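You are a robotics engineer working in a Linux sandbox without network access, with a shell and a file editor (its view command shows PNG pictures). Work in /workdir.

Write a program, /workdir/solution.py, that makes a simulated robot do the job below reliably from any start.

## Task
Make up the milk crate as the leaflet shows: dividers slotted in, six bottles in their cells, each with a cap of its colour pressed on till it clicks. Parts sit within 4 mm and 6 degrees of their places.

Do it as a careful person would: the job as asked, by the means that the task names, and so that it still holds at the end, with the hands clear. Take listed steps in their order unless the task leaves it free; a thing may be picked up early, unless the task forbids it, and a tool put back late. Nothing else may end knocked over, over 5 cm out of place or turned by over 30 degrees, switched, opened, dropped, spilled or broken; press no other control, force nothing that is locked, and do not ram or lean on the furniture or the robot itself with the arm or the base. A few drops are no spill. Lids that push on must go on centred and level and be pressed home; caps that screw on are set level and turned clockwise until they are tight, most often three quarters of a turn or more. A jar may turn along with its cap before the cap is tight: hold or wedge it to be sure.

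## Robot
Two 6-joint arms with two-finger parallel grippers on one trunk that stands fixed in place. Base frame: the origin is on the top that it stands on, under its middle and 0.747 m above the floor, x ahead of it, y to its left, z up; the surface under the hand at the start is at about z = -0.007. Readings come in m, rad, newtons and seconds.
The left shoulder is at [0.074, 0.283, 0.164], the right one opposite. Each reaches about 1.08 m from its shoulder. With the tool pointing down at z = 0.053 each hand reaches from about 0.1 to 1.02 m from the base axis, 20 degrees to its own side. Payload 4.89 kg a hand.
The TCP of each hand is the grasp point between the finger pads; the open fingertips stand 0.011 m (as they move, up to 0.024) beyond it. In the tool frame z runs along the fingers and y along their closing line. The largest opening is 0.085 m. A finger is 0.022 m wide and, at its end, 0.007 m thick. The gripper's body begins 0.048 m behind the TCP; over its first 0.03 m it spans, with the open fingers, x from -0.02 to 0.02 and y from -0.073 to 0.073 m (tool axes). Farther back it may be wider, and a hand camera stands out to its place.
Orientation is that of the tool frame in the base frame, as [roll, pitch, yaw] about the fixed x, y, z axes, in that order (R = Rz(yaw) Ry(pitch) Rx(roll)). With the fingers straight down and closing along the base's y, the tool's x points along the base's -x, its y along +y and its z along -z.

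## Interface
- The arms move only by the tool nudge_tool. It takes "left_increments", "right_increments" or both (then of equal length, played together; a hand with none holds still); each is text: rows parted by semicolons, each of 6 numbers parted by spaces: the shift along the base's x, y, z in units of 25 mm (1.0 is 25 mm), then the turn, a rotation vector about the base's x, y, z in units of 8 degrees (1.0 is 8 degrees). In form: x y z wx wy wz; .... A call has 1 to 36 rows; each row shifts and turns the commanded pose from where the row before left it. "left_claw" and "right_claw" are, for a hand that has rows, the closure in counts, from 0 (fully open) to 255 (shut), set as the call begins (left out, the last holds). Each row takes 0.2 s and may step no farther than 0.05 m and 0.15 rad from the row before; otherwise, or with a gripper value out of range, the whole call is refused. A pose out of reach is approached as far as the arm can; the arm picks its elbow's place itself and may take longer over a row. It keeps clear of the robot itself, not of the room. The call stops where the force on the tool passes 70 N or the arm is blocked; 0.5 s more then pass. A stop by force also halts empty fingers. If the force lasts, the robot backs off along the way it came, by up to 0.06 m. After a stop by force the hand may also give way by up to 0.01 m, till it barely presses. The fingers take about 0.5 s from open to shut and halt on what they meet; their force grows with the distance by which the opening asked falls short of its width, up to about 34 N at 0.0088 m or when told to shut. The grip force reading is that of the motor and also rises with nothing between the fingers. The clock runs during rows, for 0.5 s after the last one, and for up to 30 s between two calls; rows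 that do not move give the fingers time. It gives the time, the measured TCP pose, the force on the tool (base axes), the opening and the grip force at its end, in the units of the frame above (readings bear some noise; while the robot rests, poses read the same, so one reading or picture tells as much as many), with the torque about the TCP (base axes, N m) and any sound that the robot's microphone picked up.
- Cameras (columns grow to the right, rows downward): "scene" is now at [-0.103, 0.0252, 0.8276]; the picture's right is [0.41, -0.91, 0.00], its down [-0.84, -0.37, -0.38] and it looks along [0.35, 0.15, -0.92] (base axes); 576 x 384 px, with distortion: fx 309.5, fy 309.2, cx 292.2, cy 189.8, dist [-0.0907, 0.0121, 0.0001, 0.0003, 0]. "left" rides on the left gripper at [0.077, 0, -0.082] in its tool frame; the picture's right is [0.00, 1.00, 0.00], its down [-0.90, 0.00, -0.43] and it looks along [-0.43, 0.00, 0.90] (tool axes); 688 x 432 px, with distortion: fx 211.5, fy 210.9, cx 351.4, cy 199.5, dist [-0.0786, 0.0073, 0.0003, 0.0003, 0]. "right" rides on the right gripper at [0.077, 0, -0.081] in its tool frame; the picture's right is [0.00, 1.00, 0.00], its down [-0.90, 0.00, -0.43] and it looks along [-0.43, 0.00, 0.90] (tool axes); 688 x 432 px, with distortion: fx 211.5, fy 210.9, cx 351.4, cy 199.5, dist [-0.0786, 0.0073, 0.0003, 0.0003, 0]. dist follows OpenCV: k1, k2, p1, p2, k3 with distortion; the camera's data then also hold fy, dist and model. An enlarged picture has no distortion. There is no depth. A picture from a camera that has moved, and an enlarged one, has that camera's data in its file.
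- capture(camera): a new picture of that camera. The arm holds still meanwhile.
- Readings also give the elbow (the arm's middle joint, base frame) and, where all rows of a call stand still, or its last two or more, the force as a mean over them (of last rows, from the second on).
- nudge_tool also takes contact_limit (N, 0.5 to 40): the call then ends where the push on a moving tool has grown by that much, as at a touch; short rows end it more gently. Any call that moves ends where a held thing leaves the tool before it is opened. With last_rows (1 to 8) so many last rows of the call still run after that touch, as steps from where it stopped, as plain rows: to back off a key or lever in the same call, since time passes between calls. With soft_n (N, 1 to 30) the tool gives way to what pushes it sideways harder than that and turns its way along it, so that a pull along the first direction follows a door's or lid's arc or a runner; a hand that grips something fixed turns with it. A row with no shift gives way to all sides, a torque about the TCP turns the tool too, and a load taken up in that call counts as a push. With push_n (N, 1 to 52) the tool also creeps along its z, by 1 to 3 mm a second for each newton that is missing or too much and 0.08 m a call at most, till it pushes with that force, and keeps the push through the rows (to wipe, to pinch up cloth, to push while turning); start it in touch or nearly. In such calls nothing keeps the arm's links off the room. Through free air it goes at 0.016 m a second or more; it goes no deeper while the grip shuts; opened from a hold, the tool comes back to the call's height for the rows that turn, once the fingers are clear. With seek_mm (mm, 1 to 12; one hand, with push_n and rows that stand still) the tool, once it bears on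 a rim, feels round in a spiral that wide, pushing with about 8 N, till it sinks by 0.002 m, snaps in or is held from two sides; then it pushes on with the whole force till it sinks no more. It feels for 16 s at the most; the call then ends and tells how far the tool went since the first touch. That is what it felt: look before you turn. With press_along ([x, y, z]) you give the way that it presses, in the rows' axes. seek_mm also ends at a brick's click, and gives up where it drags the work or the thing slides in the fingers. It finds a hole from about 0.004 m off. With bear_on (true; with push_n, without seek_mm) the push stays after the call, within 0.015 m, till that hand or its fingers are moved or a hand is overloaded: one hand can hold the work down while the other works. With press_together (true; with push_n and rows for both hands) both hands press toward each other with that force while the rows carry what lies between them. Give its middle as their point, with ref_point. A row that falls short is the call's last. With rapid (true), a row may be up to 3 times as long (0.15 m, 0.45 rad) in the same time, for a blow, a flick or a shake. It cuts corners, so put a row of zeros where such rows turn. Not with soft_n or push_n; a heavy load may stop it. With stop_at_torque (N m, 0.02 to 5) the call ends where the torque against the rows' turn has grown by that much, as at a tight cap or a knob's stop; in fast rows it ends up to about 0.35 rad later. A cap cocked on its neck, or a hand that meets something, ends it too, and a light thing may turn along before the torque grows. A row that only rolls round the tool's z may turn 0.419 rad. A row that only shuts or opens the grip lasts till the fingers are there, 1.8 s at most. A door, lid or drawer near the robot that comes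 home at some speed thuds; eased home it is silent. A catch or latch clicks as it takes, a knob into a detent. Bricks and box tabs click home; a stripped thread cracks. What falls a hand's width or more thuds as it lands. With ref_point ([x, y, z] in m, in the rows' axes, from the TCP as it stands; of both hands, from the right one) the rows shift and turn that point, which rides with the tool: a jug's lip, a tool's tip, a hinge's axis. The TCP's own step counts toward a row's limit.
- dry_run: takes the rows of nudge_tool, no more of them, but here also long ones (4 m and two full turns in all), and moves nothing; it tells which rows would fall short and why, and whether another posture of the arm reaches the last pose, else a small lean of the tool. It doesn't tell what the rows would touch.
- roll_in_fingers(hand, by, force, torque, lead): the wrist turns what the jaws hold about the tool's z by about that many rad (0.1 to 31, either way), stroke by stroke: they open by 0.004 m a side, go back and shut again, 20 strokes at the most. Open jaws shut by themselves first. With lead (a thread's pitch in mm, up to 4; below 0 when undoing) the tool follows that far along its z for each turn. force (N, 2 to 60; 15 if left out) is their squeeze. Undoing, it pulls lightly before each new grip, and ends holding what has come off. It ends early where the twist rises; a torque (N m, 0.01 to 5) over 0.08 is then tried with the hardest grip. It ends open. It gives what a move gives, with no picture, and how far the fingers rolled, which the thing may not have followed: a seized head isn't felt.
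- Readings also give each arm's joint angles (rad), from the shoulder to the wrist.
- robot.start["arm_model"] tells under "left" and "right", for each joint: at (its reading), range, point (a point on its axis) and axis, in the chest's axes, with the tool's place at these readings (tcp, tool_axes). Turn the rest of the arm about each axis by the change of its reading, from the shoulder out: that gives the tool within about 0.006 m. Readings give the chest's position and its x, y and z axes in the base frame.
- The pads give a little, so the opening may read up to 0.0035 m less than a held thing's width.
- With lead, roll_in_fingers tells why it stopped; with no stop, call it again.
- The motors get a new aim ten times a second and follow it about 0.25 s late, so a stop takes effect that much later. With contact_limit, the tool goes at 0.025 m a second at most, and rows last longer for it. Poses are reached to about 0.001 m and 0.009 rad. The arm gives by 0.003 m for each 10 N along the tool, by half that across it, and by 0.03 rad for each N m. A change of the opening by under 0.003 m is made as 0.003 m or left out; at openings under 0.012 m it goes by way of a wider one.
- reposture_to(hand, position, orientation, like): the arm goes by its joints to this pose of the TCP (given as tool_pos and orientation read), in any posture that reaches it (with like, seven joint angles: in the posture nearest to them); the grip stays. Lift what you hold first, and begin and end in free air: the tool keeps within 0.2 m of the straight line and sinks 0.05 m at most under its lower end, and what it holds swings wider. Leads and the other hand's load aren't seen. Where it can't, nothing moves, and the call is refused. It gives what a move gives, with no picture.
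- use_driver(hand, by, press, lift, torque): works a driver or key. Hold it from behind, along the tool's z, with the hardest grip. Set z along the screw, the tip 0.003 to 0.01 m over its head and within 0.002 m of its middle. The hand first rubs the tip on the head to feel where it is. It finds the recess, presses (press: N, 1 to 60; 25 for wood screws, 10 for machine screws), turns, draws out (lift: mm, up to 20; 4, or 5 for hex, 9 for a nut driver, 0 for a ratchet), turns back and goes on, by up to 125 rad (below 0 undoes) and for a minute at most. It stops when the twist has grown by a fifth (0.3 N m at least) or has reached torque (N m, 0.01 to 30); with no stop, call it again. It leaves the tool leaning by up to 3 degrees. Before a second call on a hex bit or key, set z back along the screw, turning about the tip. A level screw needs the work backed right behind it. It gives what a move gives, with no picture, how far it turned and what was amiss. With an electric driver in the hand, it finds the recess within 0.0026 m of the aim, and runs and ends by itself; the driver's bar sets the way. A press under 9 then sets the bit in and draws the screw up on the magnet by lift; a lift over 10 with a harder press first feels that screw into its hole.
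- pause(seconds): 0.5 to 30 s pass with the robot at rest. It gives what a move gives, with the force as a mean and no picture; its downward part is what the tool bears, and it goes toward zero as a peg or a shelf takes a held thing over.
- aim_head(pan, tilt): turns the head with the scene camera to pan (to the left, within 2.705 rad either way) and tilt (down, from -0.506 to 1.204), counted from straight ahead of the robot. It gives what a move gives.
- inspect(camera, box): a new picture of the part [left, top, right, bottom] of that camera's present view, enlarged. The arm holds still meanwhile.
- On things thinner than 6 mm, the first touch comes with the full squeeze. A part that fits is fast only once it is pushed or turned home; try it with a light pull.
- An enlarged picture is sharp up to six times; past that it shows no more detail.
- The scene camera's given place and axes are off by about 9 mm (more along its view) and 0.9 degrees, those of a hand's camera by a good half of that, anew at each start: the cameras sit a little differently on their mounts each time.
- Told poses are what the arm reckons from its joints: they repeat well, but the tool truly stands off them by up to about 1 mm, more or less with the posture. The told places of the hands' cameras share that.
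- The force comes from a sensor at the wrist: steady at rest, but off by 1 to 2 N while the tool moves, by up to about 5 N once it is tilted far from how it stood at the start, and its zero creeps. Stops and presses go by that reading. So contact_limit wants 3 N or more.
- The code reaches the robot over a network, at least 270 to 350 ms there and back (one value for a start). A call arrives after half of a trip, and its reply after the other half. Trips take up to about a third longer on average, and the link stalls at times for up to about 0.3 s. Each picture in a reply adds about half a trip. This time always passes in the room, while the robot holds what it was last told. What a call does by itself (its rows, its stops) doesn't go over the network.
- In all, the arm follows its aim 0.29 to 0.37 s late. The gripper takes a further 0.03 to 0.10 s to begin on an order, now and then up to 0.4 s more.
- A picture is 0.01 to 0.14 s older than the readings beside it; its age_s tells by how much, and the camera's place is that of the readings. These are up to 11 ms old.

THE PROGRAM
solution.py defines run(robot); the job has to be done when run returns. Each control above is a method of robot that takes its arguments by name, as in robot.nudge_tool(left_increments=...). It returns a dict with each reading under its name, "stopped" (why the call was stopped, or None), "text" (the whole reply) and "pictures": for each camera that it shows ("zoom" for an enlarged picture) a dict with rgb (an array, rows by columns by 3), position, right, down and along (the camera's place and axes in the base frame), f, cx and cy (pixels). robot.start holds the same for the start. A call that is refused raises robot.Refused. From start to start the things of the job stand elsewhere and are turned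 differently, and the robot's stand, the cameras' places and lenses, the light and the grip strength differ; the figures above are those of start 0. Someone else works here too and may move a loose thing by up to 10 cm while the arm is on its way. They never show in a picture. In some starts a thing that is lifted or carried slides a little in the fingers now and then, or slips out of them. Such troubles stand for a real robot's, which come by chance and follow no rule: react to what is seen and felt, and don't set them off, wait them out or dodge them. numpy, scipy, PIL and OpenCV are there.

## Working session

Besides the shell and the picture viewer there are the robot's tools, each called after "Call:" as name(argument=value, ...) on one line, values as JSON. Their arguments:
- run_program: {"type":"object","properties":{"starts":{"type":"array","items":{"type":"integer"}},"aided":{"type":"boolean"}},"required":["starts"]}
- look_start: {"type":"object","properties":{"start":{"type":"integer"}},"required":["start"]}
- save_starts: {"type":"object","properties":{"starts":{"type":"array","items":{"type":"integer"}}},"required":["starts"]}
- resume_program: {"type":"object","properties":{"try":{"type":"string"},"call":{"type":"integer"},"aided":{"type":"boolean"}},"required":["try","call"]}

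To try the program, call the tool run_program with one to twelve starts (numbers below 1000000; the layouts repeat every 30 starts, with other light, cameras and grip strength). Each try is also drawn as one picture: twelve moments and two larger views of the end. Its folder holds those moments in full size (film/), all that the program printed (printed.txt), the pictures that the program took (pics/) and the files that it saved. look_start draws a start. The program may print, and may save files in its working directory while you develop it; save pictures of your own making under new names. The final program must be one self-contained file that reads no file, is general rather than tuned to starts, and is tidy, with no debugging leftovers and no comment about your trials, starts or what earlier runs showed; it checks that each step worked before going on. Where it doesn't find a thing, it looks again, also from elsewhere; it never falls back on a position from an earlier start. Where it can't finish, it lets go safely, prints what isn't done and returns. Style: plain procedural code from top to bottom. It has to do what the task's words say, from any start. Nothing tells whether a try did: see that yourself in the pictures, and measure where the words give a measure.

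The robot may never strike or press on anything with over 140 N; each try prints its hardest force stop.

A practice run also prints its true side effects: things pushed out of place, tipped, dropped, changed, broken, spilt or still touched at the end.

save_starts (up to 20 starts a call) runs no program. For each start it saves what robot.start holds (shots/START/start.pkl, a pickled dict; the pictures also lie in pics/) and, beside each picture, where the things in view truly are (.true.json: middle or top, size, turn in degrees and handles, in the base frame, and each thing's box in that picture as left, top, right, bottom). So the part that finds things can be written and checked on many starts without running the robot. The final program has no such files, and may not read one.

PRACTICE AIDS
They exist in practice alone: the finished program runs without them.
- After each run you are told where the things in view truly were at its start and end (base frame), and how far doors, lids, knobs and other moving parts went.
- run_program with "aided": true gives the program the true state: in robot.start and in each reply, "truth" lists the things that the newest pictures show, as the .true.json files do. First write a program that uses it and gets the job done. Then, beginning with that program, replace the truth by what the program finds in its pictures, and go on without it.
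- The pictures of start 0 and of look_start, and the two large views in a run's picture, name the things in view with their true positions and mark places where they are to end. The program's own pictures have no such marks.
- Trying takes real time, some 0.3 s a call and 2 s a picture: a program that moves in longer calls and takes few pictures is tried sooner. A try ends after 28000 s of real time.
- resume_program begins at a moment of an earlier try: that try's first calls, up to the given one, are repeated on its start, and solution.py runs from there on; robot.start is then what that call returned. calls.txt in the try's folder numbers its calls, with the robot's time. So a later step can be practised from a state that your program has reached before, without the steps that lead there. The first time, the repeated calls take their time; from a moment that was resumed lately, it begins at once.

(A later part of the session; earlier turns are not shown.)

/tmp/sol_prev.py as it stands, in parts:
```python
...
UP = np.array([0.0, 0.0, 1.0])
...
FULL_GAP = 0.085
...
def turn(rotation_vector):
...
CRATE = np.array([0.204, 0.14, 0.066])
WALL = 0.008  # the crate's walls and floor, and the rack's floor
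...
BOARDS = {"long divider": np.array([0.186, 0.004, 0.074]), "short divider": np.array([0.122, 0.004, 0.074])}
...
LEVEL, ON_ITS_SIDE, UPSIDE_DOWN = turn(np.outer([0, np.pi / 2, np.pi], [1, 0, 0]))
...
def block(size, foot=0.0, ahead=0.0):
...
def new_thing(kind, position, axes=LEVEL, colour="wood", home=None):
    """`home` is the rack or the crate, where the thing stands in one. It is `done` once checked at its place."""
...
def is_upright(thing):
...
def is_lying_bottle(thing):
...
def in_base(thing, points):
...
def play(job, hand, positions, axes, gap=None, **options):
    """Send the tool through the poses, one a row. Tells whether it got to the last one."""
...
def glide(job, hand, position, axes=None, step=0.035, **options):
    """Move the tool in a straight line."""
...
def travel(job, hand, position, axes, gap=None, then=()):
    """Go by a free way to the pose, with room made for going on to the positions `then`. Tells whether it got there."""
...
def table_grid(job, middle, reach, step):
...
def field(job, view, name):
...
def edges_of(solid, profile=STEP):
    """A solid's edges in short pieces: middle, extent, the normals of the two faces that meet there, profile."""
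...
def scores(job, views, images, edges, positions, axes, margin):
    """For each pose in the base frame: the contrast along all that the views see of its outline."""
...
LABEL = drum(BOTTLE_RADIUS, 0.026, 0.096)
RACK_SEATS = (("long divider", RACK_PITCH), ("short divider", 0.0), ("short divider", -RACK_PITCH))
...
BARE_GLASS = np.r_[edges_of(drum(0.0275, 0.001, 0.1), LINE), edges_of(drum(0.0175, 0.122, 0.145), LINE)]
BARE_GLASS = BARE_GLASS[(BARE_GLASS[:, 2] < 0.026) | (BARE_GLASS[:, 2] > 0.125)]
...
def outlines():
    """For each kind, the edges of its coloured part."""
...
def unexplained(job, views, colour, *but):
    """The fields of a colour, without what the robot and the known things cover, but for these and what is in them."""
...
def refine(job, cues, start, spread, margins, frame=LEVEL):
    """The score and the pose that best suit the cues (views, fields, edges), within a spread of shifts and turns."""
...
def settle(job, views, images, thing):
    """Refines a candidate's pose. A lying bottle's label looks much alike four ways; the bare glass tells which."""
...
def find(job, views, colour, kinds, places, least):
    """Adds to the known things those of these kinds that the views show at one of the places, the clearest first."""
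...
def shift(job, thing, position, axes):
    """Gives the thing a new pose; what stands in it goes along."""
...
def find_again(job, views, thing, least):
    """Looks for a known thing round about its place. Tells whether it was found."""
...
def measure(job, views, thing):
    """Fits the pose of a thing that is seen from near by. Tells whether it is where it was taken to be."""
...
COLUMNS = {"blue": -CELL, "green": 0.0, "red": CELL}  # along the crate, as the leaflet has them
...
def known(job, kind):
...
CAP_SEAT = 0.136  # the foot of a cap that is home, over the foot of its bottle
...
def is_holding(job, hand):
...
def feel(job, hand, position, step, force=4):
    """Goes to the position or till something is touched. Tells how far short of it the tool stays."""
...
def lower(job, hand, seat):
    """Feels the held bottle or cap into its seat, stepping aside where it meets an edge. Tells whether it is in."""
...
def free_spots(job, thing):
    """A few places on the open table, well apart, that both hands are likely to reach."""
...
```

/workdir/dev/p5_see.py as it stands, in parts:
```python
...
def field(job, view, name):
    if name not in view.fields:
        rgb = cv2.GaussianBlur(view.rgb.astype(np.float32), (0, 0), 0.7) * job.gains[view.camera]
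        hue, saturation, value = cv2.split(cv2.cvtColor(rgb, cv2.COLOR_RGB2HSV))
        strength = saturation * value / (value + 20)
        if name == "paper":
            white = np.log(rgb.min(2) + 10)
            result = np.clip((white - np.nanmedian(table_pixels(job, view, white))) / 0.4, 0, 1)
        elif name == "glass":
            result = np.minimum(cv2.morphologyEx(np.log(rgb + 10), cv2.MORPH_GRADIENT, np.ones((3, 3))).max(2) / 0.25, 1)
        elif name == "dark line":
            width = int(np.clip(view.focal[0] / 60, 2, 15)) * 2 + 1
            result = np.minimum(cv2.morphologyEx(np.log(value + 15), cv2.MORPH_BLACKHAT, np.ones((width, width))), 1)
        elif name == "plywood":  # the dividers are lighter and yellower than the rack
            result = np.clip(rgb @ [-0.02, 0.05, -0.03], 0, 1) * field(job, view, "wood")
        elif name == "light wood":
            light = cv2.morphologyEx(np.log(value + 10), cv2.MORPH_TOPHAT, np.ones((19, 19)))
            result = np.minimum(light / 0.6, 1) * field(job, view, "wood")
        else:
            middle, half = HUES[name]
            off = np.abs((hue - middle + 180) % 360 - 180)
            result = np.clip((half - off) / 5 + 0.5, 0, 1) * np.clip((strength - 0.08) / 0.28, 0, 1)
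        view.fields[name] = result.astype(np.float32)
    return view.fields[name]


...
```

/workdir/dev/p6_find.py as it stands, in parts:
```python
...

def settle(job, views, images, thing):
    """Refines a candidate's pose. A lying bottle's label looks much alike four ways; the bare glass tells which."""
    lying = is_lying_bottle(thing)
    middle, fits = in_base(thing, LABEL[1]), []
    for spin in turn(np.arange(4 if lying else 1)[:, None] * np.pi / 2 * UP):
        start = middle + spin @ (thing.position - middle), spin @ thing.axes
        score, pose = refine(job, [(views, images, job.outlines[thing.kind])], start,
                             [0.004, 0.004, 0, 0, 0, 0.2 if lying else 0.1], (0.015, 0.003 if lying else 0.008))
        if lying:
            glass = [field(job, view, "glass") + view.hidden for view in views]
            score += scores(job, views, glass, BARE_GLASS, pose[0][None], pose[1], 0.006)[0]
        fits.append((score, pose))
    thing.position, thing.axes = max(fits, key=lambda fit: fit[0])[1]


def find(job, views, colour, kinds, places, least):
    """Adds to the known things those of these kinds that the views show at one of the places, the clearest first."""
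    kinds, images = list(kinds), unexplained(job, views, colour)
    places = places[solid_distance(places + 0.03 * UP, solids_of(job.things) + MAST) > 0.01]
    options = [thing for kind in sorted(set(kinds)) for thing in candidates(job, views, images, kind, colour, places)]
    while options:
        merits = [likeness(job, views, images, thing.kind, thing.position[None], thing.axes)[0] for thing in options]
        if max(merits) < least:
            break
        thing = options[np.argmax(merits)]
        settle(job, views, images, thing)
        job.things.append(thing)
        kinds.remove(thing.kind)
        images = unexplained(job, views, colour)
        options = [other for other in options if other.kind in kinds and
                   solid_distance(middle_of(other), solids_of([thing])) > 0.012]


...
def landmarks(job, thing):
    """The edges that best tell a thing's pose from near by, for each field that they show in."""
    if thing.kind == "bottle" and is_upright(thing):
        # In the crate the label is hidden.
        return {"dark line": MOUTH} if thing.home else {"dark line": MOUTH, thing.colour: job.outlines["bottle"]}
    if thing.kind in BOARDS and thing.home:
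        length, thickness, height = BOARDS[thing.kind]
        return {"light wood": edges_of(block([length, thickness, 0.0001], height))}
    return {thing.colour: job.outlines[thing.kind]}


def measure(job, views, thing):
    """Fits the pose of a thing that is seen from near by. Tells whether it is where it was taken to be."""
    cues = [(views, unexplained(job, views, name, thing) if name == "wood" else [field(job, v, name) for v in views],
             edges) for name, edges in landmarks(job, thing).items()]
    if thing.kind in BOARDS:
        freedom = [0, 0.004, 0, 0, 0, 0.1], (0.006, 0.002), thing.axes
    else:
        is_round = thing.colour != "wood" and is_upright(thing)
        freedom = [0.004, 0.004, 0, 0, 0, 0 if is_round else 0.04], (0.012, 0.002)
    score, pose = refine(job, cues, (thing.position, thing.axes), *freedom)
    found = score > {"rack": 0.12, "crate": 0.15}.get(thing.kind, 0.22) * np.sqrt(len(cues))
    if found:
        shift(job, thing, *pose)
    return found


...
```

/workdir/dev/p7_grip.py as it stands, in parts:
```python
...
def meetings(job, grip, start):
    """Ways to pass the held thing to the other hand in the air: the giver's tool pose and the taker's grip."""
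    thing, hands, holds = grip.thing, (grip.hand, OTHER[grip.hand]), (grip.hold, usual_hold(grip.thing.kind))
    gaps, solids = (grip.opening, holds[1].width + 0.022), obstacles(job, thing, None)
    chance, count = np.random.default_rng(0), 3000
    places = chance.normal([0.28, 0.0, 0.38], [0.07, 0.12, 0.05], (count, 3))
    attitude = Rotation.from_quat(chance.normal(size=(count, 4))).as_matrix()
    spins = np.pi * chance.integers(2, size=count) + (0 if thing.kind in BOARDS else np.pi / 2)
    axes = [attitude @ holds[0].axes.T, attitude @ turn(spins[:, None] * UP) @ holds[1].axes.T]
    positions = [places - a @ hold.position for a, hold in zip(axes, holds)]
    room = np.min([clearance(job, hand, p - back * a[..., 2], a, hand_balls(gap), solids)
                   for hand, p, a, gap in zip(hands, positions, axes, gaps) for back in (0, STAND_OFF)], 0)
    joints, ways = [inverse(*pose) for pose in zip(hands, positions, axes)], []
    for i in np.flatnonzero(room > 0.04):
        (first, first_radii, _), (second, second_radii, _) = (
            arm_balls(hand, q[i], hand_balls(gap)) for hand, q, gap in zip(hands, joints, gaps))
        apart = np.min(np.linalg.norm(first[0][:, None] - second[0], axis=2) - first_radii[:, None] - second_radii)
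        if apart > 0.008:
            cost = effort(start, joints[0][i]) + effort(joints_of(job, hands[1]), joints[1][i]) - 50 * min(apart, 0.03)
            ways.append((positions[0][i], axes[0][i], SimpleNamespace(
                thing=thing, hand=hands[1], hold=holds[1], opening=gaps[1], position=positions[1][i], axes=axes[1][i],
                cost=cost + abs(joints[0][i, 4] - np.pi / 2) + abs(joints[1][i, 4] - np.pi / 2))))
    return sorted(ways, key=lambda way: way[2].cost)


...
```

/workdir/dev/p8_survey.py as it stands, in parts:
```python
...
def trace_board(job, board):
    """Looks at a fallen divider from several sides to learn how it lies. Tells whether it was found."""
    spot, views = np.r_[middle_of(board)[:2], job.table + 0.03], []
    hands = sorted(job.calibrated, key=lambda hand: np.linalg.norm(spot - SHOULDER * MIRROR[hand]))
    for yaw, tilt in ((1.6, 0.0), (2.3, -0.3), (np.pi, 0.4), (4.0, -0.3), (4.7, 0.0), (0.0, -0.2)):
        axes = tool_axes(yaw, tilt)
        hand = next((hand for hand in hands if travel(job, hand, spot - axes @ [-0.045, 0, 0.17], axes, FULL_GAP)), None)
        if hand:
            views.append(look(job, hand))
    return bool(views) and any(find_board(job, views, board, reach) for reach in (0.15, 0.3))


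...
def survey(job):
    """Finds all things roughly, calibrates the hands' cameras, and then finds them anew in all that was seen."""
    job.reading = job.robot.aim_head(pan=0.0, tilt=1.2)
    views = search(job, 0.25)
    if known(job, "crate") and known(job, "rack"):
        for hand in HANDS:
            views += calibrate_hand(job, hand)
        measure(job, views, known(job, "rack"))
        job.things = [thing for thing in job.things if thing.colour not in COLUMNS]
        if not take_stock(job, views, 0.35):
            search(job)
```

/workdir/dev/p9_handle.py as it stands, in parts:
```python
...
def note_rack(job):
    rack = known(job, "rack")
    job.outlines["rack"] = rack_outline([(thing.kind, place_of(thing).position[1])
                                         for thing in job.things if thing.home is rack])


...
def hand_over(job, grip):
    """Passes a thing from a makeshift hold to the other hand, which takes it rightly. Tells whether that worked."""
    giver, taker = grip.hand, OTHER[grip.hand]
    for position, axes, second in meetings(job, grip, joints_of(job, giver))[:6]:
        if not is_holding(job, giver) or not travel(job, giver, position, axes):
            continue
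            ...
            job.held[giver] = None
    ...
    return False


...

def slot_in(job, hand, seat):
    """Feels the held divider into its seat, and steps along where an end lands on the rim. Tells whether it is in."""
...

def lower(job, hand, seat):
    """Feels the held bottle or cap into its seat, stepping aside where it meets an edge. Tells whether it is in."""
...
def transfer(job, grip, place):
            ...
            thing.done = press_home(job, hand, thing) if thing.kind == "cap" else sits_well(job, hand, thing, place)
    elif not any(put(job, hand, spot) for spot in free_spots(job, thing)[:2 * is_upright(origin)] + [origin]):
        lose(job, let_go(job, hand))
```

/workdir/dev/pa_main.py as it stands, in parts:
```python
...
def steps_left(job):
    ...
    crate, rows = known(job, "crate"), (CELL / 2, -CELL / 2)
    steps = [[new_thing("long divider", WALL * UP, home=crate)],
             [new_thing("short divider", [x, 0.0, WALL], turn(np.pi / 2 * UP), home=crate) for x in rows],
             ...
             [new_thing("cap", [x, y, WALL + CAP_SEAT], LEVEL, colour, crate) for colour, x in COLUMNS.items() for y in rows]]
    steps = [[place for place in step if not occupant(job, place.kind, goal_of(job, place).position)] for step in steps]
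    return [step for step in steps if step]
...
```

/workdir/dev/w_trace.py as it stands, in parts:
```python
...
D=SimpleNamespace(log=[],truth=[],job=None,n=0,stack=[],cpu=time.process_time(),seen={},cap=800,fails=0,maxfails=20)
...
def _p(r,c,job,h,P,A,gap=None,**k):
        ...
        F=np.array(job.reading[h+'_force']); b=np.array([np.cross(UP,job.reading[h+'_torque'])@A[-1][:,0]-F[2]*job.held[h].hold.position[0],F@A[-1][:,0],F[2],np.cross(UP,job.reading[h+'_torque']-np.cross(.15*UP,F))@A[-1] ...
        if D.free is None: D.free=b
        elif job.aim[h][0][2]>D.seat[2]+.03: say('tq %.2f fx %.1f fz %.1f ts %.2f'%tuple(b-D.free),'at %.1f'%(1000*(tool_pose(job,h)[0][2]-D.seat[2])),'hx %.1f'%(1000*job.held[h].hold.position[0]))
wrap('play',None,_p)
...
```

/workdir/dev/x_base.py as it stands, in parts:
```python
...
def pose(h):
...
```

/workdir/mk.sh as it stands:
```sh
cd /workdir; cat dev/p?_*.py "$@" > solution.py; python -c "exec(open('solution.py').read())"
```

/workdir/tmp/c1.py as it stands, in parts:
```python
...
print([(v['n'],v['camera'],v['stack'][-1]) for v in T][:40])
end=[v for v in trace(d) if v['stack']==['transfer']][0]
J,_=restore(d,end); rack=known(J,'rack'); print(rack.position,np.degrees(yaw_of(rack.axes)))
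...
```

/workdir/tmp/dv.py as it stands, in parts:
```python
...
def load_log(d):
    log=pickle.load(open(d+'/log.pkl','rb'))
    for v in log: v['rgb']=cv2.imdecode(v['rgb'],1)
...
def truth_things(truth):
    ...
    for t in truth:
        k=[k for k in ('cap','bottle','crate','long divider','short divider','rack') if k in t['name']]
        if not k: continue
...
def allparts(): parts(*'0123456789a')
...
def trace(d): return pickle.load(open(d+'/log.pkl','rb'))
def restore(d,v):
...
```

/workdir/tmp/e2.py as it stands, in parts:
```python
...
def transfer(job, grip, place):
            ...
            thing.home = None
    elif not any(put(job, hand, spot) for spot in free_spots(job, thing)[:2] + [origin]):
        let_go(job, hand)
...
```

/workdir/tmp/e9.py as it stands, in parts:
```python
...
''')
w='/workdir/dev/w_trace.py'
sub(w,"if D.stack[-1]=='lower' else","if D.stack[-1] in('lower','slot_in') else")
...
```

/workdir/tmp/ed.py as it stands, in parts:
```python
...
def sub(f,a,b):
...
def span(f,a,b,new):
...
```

View /workdir/tmp/m1.png

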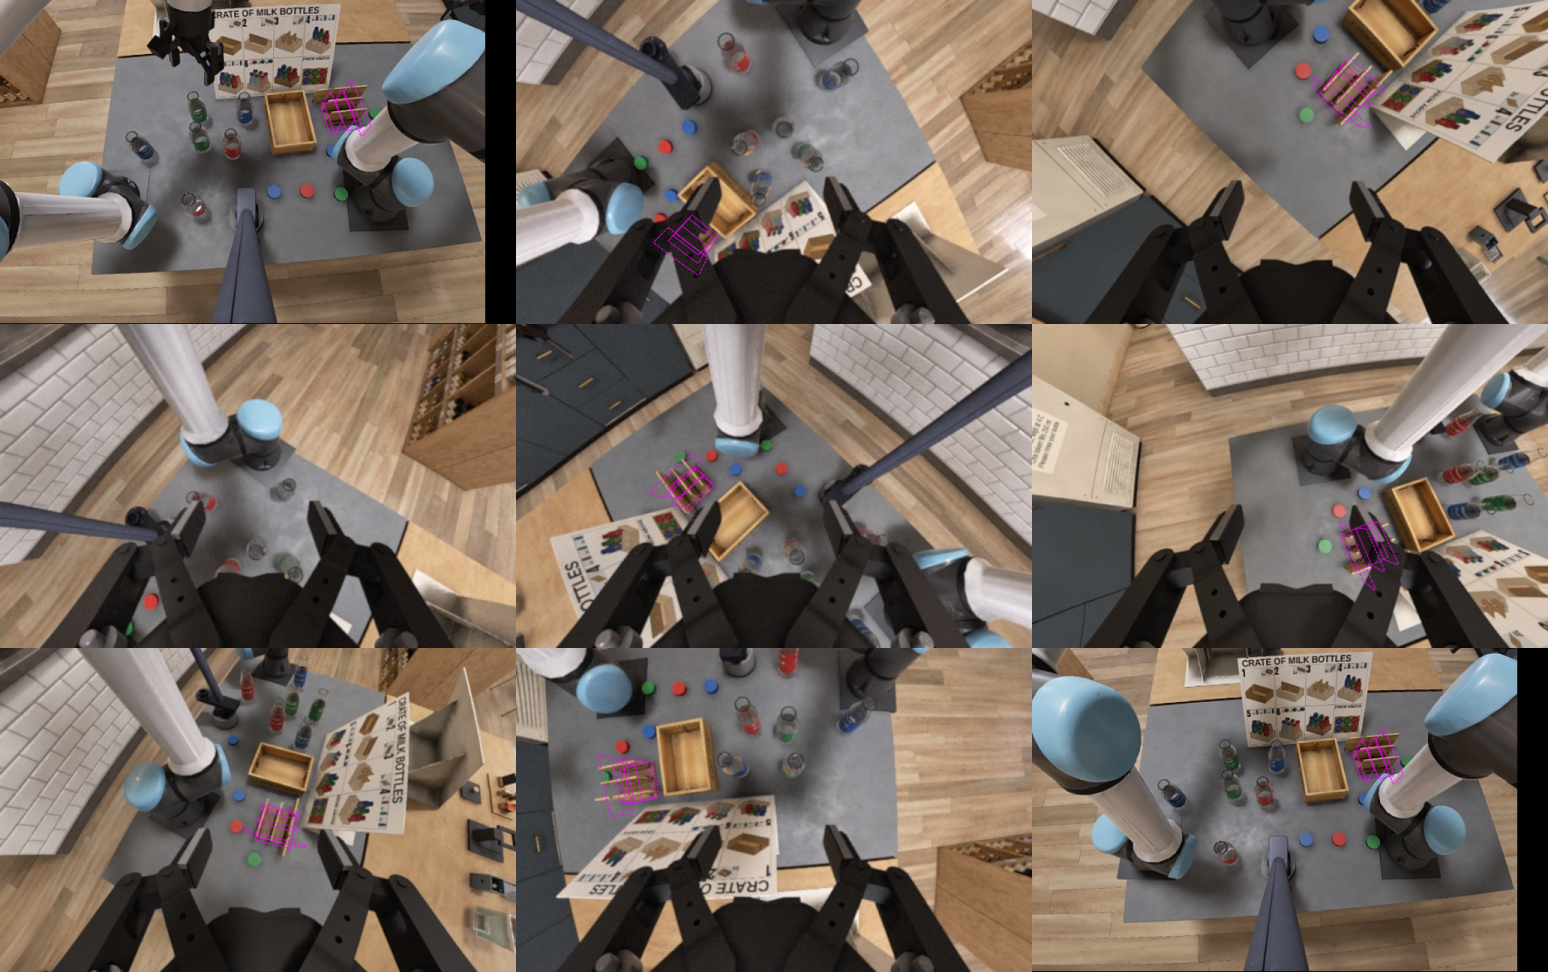

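```bash
cd /workdir && cat > tmp/c2.py <<'EOF'
import sys; sys.path.insert(0,'tmp')
import dv; dv.allparts(); from dv import *
TOPS=np.concatenate([edges_of(block([*BOARDS[k][:2],0.0001],WALL+.074,s)) for k,s in RACK_SEATS])
BRD=np.concatenate([edges_of(block(BOARDS[k],WALL,s)) for k,s in RACK_SEATS])
for d in sum([sorted(glob.glob('/workdir/runs/%s*'%r)) for r in sys.argv[1:]],[]):
    if not os.path.exists(d+'/log.pkl'): continue
    T=[v for v in trace(d) if 'camera' in v and 'survey' in v['stack']]
    tr=[t for v in T for t in truth_things(v['truth'])]
    L=[t for t in tr if t.kind=='long divider'][0]; S=sorted([t for t in tr if t.kind=='short divider'],key=lambda t:np.linalg.norm(t.position-L.position))[0]
    A=L.axes if L.axes[:,1]@(L.position-S.position)>0 else turn(np.pi*UP)@L.axes; P=S.position-WALL*UP
    out=[]
    first=[restore(d,v) for v in T[:7]]; job=first[-1][0]; views=[v for _,v in first]
    end=[v for v in trace(d) if v['stack']==['transfer']][0]; J,_=restore(d,end)
    allv=views+[restore(d,v)[1] for v in T[7:] if 'dist' in v and np.any(v['dist'])]
    job.things=[t for t in J.things if t.kind in('crate','leaflet')]; J.things=job.things
    for j,V,m in ((job,views,(0.015,0.008)),(J,allv,(0.015,0.003))):
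        for name,E in (('wood',j.outlines['rack']),('light wood',TOPS),('plywood',BRD)):
            im=unexplained(j,V,name)
            sc=[refine(j,[(V,im,E)],(np.r_[P[:2],j.table],turn(k*np.pi/2*UP)@A),[.004,.004,0,0,0,.1],m)[0] for k in range(4)]
            out.append('%.2f %.2f %.2f'%(sc[0],max(sc[1],sc[3]),sc[2]))
    print(d[-12:],' | '.join(out),flush=True)
EOF
(python tmp/c2.py 039 037 > tmp/o1.txt &  python tmp/c2.py 036 > tmp/o2.txt; wait); cat tmp/o1.txt tmp/o2.txt
```

```text
039_start241 0.32 0.23 0.27 | 0.13 0.02 0.10 | 0.18 0.04 0.14 | 0.27 0.15 0.20 | 0.25 0.01 0.21 | 0.20 0.02 0.14
039_start251 0.33 0.21 0.26 | 0.08 0.02 0.06 | 0.20 0.05 0.15 | 0.28 0.13 0.19 | 0.29 0.01 0.25 | 0.22 0.02 0.15
039_start256 0.31 0.20 0.26 | 0.11 0.01 0.11 | 0.15 0.03 0.13 | 0.23 0.13 0.17 | 0.23 0.01 0.19 | 0.16 0.02 0.12
039_start260 0.36 0.22 0.31 | 0.17 0.01 0.15 | 0.18 0.02 0.15 | 0.27 0.15 0.21 | 0.30 0.01 0.26 | 0.17 0.02 0.12
037_start240 0.40 0.21 0.31 | 0.22 0.02 0.19 | 0.25 0.05 0.20 | 0.27 0.12 0.20 | 0.31 0.01 0.26 | 0.18 0.02 0.13
037_start241 0.32 0.23 0.26 | 0.12 0.02 0.10 | 0.17 0.04 0.14 | 0.27 0.15 0.20 | 0.24 0.01 0.20 | 0.20 0.02 0.14
037_start243 0.32 0.22 0.29 | 0.19 0.02 0.17 | 0.19 0.03 0.15 | 0.28 0.15 0.21 | 0.29 0.01 0.24 | 0.19 0.02 0.13
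037_start245 0.31 0.19 0.24 | 0.14 0.02 0.12 | 0.22 0.05 0.18 | 0.28 0.14 0.20 | 0.29 0.01 0.24 | 0.19 0.02 0.13
037_start246 0.36 0.22 0.28 | 0.16 0.02 0.13 | 0.20 0.03 0.15 | 0.25 0.13 0.18 | 0.26 0.01 0.21 | 0.15 0.02 0.10
037_start248 0.29 0.19 0.23 | 0.12 0.02 0.11 | 0.18 0.04 0.14 | 0.29 0.14 0.20 | 0.33 0.01 0.27 | 0.22 0.02 0.15
037_start251 0.33 0.21 0.26 | 0.08 0.02 0.06 | 0.20 0.05 0.15 | 0.28 0.14 0.19 | 0.30 0.01 0.26 | 0.22 0.02 0.15
037_start254 0.34 0.21 0.27 | 0.16 0.02 0.13 | 0.23 0.04 0.18 | 0.24 0.13 0.18 | 0.24 0.01 0.21 | 0.19 0.03 0.13
037_start256 0.30 0.20 0.26 | 0.12 0.01 0.11 | 0.16 0.03 0.13 | 0.23 0.13 0.17 | 0.24 0.01 0.19 | 0.16 0.02 0.12
037_start260 0.36 0.22 0.31 | 0.17 0.01 0.15 | 0.18 0.03 0.15 | 0.27 0.14 0.21 | 0.30 0.01 0.25 | 0.17 0.02 0.12
036_start212 0.33 0.18 0.27 | 0.12 0.02 0.10 | 0.19 0.04 0.15 | 0.17 0.09 0.13 | 0.10 0.01 0.08 | 0.11 0.02 0.08
036_start213 0.38 0.24 0.33 | 0.21 0.02 0.18 | 0.21 0.03 0.17 | 0.29 0.15 0.22 | 0.30 0.01 0.24 | 0.19 0.02 0.13
036_start214 0.26 0.17 0.19 | 0.10 0.02 0.04 | 0.14 0.05 0.09 | 0.26 0.14 0.19 | 0.14 0.01 0.12 | 0.15 0.02 0.09
036_start215 0.33 0.22 0.27 | 0.13 0.02 0.11 | 0.18 0.04 0.14 | 0.26 0.14 0.19 | 0.25 0.01 0.21 | 0.18 0.02 0.12
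036_start217 0.34 0.21 0.25 | 0.20 0.02 0.16 | 0.20 0.03 0.14 | 0.28 0.15 0.20 | 0.30 0.02 0.26 | 0.18 0.03 0.11
036_start218 0.26 0.18 0.22 | 0.11 0.02 0.10 | 0.16 0.04 0.12 | 0.31 0.15 0.23 | 0.34 0.01 0.29 | 0.22 0.02 0.15
036_start219 0.28 0.19 0.21 | 0.10 0.02 0.08 | 0.15 0.03 0.11 | 0.25 0.13 0.17 | 0.20 0.01 0.18 | 0.14 0.03 0.09
036_start220 0.29 0.18 0.25 | 0.06 0.02 0.05 | 0.10 0.03 0.07 | 0.21 0.12 0.16 | 0.11 0.01 0.10 | 0.10 0.01 0.07
036_start222 0.31 0.20 0.26 | 0.13 0.02 0.12 | 0.17 0.04 0.13 | 0.28 0.14 0.20 | 0.32 0.01 0.27 | 0.17 0.02 0.11
036_start223 0.31 0.20 0.25 | 0.12 0.01 0.11 | 0.23 0.04 0.18 | 0.27 0.16 0.21 | 0.24 0.01 0.20 | 0.21 0.02 0.16
036_start237 0.27 0.17 0.21 | 0.10 0.02 0.09 | 0.14 0.03 0.11 | 0.27 0.12 0.19 | 0.28 0.01 0.23 | 0.16 0.02 0.10
```

```bash
cd /workdir && cat > tmp/e10.py <<'EOF'
import sys; sys.path.insert(0,'tmp')
from ed import *
span('p6','def settle(','def find(','''def settle(job, views, images, thing):
    """Refines a candidate's pose. The rack and a lying bottle look much alike four ways; a second cue tells which."""
    lying, edges = is_lying_bottle(thing), job.outlines[thing.kind]
    second = ("glass", BARE_GLASS) if lying else ("plywood", edges) if thing.kind == "rack" else None
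    middle, fits = in_base(thing, LABEL[1]), []
    for spin in turn(np.arange(4 if second else 1)[:, None] * np.pi / 2 * UP):
        start = middle + spin @ (thing.position - middle), spin @ thing.axes
        score, (position, axes) = refine(job, [(views, images, edges)], start,
                                         [0.004, 0.004, 0, 0, 0, 0.2 if lying else 0.1],
                                         (0.015, 0.003 if lying else 0.008))
        if second:
            others = [field(job, view, second[0]) + view.hidden for view in views]
            score += scores(job, views, others, second[1], position[None], axes, 0.006)[0]
        fits.append((score, (position, axes)))
    thing.position, thing.axes = max(fits, key=lambda fit: fit[0])[1]


''')
sub('p8','        measure(job, views, known(job, "rack"))\n','        find_again(job, views, known(job, "rack"), 0.25)\n')
span('p9','def slot_in(','def lower(','''def strain(job, hand):
    """The upward push on a held divider, and the torque about its middle: above zero where its x end is pushed up."""
    push, torque = job.reading[hand + "_force"][2], job.reading[hand + "_torque"]
    return np.array([push, np.cross(UP, torque) @ job.aim[hand][1][:, 0] - push * job.held[hand].hold.position[0]])


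def slot_in(job, hand, seat):
    """Feels the held divider into its seat, and steps along where an end lands on the rim. Tells whether it is in."""
    hold, axes, rim, free = job.held[hand].hold, job.aim[hand][1], CRATE[2] - WALL, []
    if not glide(job, hand, seat + 0.09 * UP, step=0.02):
        return False
    for height in (0.02, 0.004):
        feel(job, hand, seat + (rim + height) * UP, 0.004)
        free.append(strain(job, hand))
    edge = rim
    for _ in range(8):
        stopped = feel(job, hand, seat + (edge - 0.004) * UP, 0.0006)
        height = job.aim[hand][0][2] - seat[2]
        if stopped:
            glide(job, hand, job.aim[hand][0] - 0.0012 * UP)
        # It may swing in the fingers under a push that is too light to stop the arm.
        push, torque = strain(job, hand) - np.mean(free, 0)
        if not stopped and abs(torque) + 0.05 * push < 0.18:
            return feel(job, hand, seat - 0.005 * UP, 0.0036) < 0.01 and is_holding(job, hand)
        above, step = seat + (height + 0.003) * UP, np.array([0.0016 * np.sign(torque), 0.0, 0.0])
        seat, hold.position, edge = seat - axes @ step, hold.position + step, min(height, rim)
        if edge < rim - 0.0025:  # it has to be levelled again
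            break
        play(job, hand, [above, above, above - axes @ step], [axes] * 3)
    return False


''')
EOF
cat tmp/ed.py; python tmp/e10.py; sh mk.sh; cat > tmp/c3.py <<'EOF'
import sys,time; sys.path.insert(0,'tmp')
import dv; dv.allparts(); from dv import *
for d in sum([sorted(glob.glob('/workdir/runs/%s*'%r)) for r in sys.argv[1:]],[]):
    if not os.path.exists(d+'/log.pkl'): continue
    T=[v for v in trace(d) if 'camera' in v and 'survey' in v['stack']]
    tr=[t for v in T for t in truth_things(v['truth'])]
    L=[t for t in tr if t.kind=='long divider'][0]
    first=[restore(d,v) for v in T[:7]]; job=first[-1][0]; views=[v for _,v in first]
    end=[v for v in trace(d) if v['stack']==['transfer']][0]; J,_=restore(d,end)
    allv=views+[restore(d,v)[1] for v in T[7:] if 'dist' in v and np.any(v['dist'])]
    job.things=[t for t in J.things if t.kind in('crate','leaflet')]
    t0=time.time()
    find(job,views,'wood',['rack'],table_grid(job,(0.35,0.0),(0.3,0.55),0.015),.25); t1=time.time()
    e=lambda r:((in_base(r,[0,.045,0])-L.position)[:2]*1000).round(1) if r else None
    ok=find_again(J,allv,known(J,'rack'),.25)
    print(d[-12:],e(known(job,'rack')),ok,e(known(J,'rack')),'%.0f %.0f s'%(t1-t0,time.time()-t1),flush=True)
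EOF
(python tmp/c3.py 039 037 > tmp/o1.txt &  python tmp/c3.py 036 > tmp/o2.txt; wait); cat tmp/o1.txt tmp/o2.txt
```

```text
import glob
def sub(f,a,b):
    f=glob.glob('/workdir/dev/%s_*.py'%f)[0] if '/' not in f else f
    s=open(f).read(); assert s.count(a)==1,(f,s.count(a),a); open(f,'w').write(s.replace(a,b))
def span(f,a,b,new):
    f=glob.glob('/workdir/dev/%s_*.py'%f)[0]; s=open(f).read(); i=s.index(a); j=s.index(b,i); open(f,'w').write(s[:i]+new+s[j:])
039_start241 [-4.5 -3.2] True [-0.6 -0.3] 17 32 s
039_start251 [-2.1 -3.9] True [-2.2 -1.6] 9 26 s
039_start256 [ 3.5 -5.4] True [-0.4  0.4] 17 21 s
039_start260 [ 1.9 -1.7] True [0.7 0.6] 17 32 s
037_start240 [-1.5 -3.2] True [-1.8 -0.8] 16 27 s
037_start241 [-4.5 -2.7] True [-0.5  0.4] 15 28 s
037_start243 [-3.1  0.4] True [ 0.1 -1.8] 15 27 s
037_start245 [1.1 0.3] True [-1.5 -1.7] 15 26 s
037_start246 [3.6 4.3] True [-0.3 -2. ] 15 28 s
037_start248 [ 2.8 -4. ] True [ 0.1 -1.3] 14 28 s
037_start251 [-2.  -4.3] True [-1.7 -1.3] 10 27 s
037_start254 [ 1.8 -3.5] True [ 0.9 -0.4] 14 22 s
037_start256 [ 3.3 -4.9] True [-0.6 -0.1] 13 16 s
037_start260 [ 1.9 -1.9] True [0.4 0.4] 11 25 s
036_start212 [ 1.5 -3.5] True [ 0.2 -2. ] 22 35 s
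036_start213 [0.1 0.1] True [-0.5  0.4] 17 27 s
036_start214 [-0.1  6.6] True [0.4 0.3] 18 33 s
036_start215 [ 1.4 -2.7] True [-1.7 -1.3] 12 25 s
036_start217 [-0.9  2.5] True [-0.2 -1.1] 15 26 s
036_start218 [ 1.9 -8.5] True [ 0.3 -0.7] 16 26 s
036_start219 [ 1.4 -2.4] True [-0.  -1.8] 14 27 s
036_start220 [-4.7 -1. ] True [1.  0.7] 16 27 s
036_start222 [ 0.5 -4.5] True [ 0.5 -0.7] 18 26 s
036_start223 [-3.4 -0.9] True [-0.  1.] 16 24 s
036_start237 [-2.6 -0.8] True [-1.2 -1.1] 16 26 s
```

```bash
cd /workdir && cat > tmp/e11.py <<'EOF'
import sys; sys.path.insert(0,'tmp')
from ed import *
sub('p6','    thing.position, thing.axes = max(fits, key=lambda fit: fit[0])[1]\n','    shift(job, thing, *max(fits, key=lambda fit: fit[0])[1])\n')
sub('p8','''    if known(job, "crate") and known(job, "rack"):
''','''    rack = known(job, "rack")
    if known(job, "crate") and rack:
''')
sub('p8','        find_again(job, views, known(job, "rack"), 0.25)\n','        settle(job, views, unexplained(job, views, "wood", rack), rack)\n')
EOF
python tmp/e11.py; sed -i "s/ok=find_again(J,allv,known(J,'rack'),.25)/ok=settle(J,allv,unexplained(J,allv,'wood',known(J,'rack')),known(J,'rack'))/" tmp/c3.py; python tmp/c3.py 039; sh mk.sh; awk 'length>120{print FILENAME": "FNR": "length}' dev/p?_*.py
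```

```text
039_start241 [-4.5 -3.2] None [-0.6 -0.3] 11 7 s
039_start251 [-2.1 -3.9] None [-2.3 -1.5] 9 7 s
039_start256 [ 3.5 -5.4] None [-0.3  0.4] 13 5 s
039_start260 [ 1.9 -1.7] None [0.7 0.6] 12 7 s
dev/p5_see.py: 95: 121
dev/p8_survey.py: 89: 121
dev/pa_main.py: 9: 121
dev/pa_main.py: 10: 126
```

View /workdir/runs/036_start213/film.png

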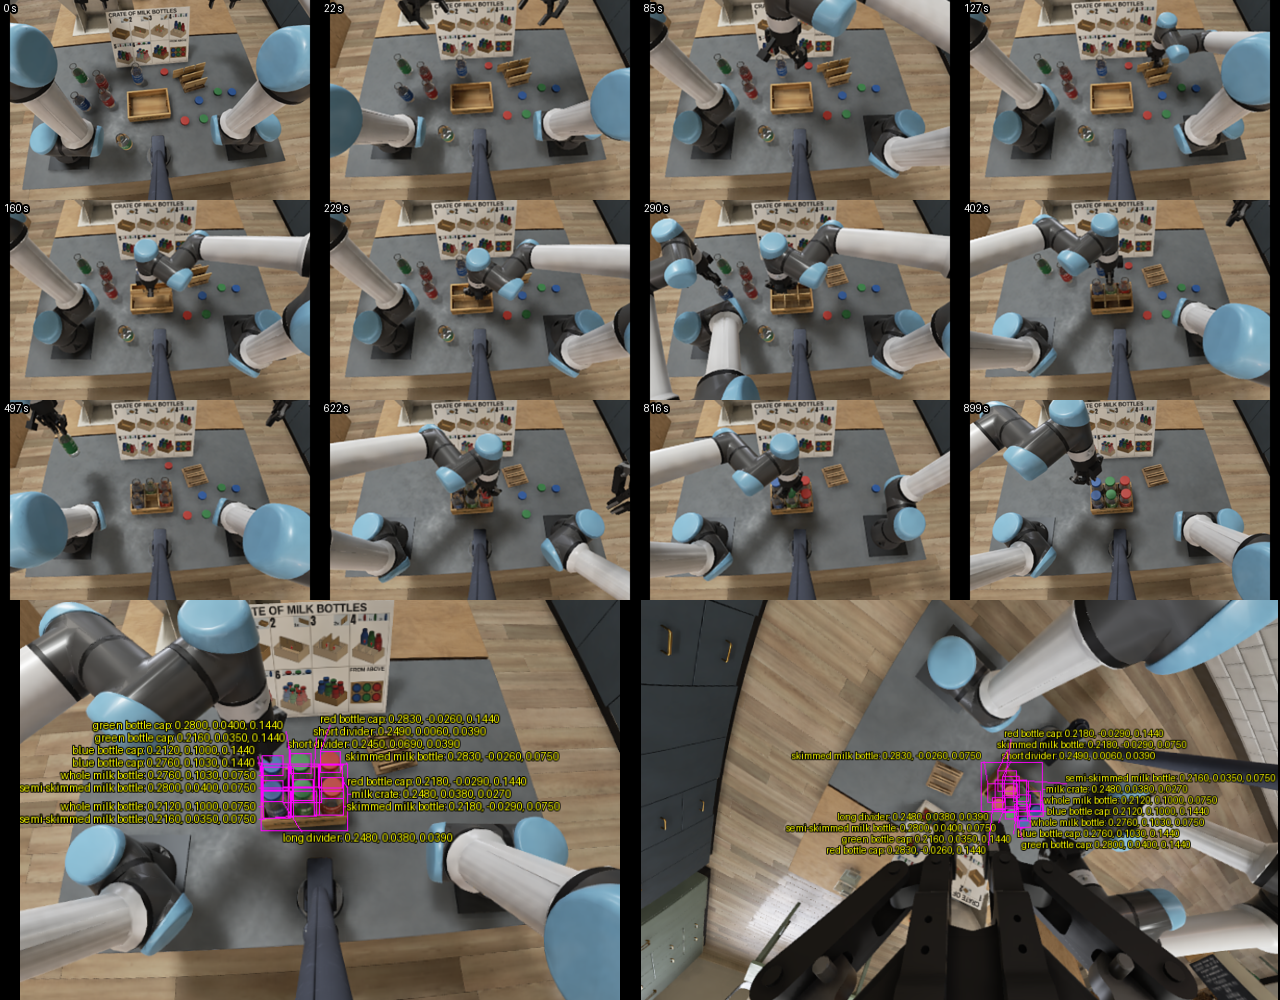

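```bash
cd /workdir && cat > tmp/e12.py <<'EOF'
import sys; sys.path.insert(0,'tmp')
from ed import *
sub('p5','''            result = np.minimum(cv2.morphologyEx(np.log(rgb + 10), cv2.MORPH_GRADIENT, np.ones((3, 3))).max(2) / 0.25, 1)
''','''            slope = cv2.morphologyEx(np.log(rgb + 10), cv2.MORPH_GRADIENT, np.ones((3, 3)))
            result = np.minimum(slope.max(2) / 0.25, 1)
''')
sub('p8','''        hand = next((hand for hand in hands if travel(job, hand, spot - axes @ [-0.045, 0, 0.17], axes, FULL_GAP)), None)
''','''        position = spot - axes @ [-0.045, 0, 0.17]
        hand = next((hand for hand in hands if travel(job, hand, position, axes, FULL_GAP)), None)
''')
span('pa','    steps = [[new_thing("long divider"','    steps = [[place for','''    cells = [[(colour, np.array([x, y, WALL])) for colour, x in COLUMNS.items()] for y in rows]
    steps = [[new_thing("long divider", WALL * UP, home=crate)],
             [new_thing("short divider", [x, 0.0, WALL], turn(np.pi / 2 * UP), home=crate) for x in rows],
             *([new_thing("bottle", cell, LEVEL, colour, crate) for colour, cell in row] for row in cells),
             [new_thing("cap", cell + CAP_SEAT * UP, LEVEL, colour, crate) for row in cells for colour, cell in row]]
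''')
sub('p9','free_spots(job, thing)[:2 * is_upright(origin)] + [origin]','free_spots(job, thing)[:2] + [origin]')
sub('p7','    spins = np.pi * chance.integers(2, size=count) + (0 if thing.kind in BOARDS else np.pi / 2)\n','    spins = np.pi * chance.integers(2, size=count)\n')
sub('p7','Ways to pass the held thing to the other hand in the air','Ways to pass the held divider to the other hand in the air')
sub('p9','Passes a thing from a makeshift hold','Passes a divider from a makeshift hold')
sub('p6','.get(thing.kind, 0.22) * np.sqrt(len(cues))','.get(thing.kind, 0.17 + 0.05 * len(cues))')
sub('/workdir/dev/w_trace.py',"if D.free is None: D.free=b\n","if D.free is None or job.aim[h][0][2]>D.seat[2]+.07: D.free=b\n")
EOF
python tmp/e12.py; sh mk.sh dev/w_trace.py; awk 'length>120{print FILENAME": "FNR": "length}' dev/p?_*.py; rm -rf dev_bak4; cp -r dev dev_bak4
```

```text
(no output)
```

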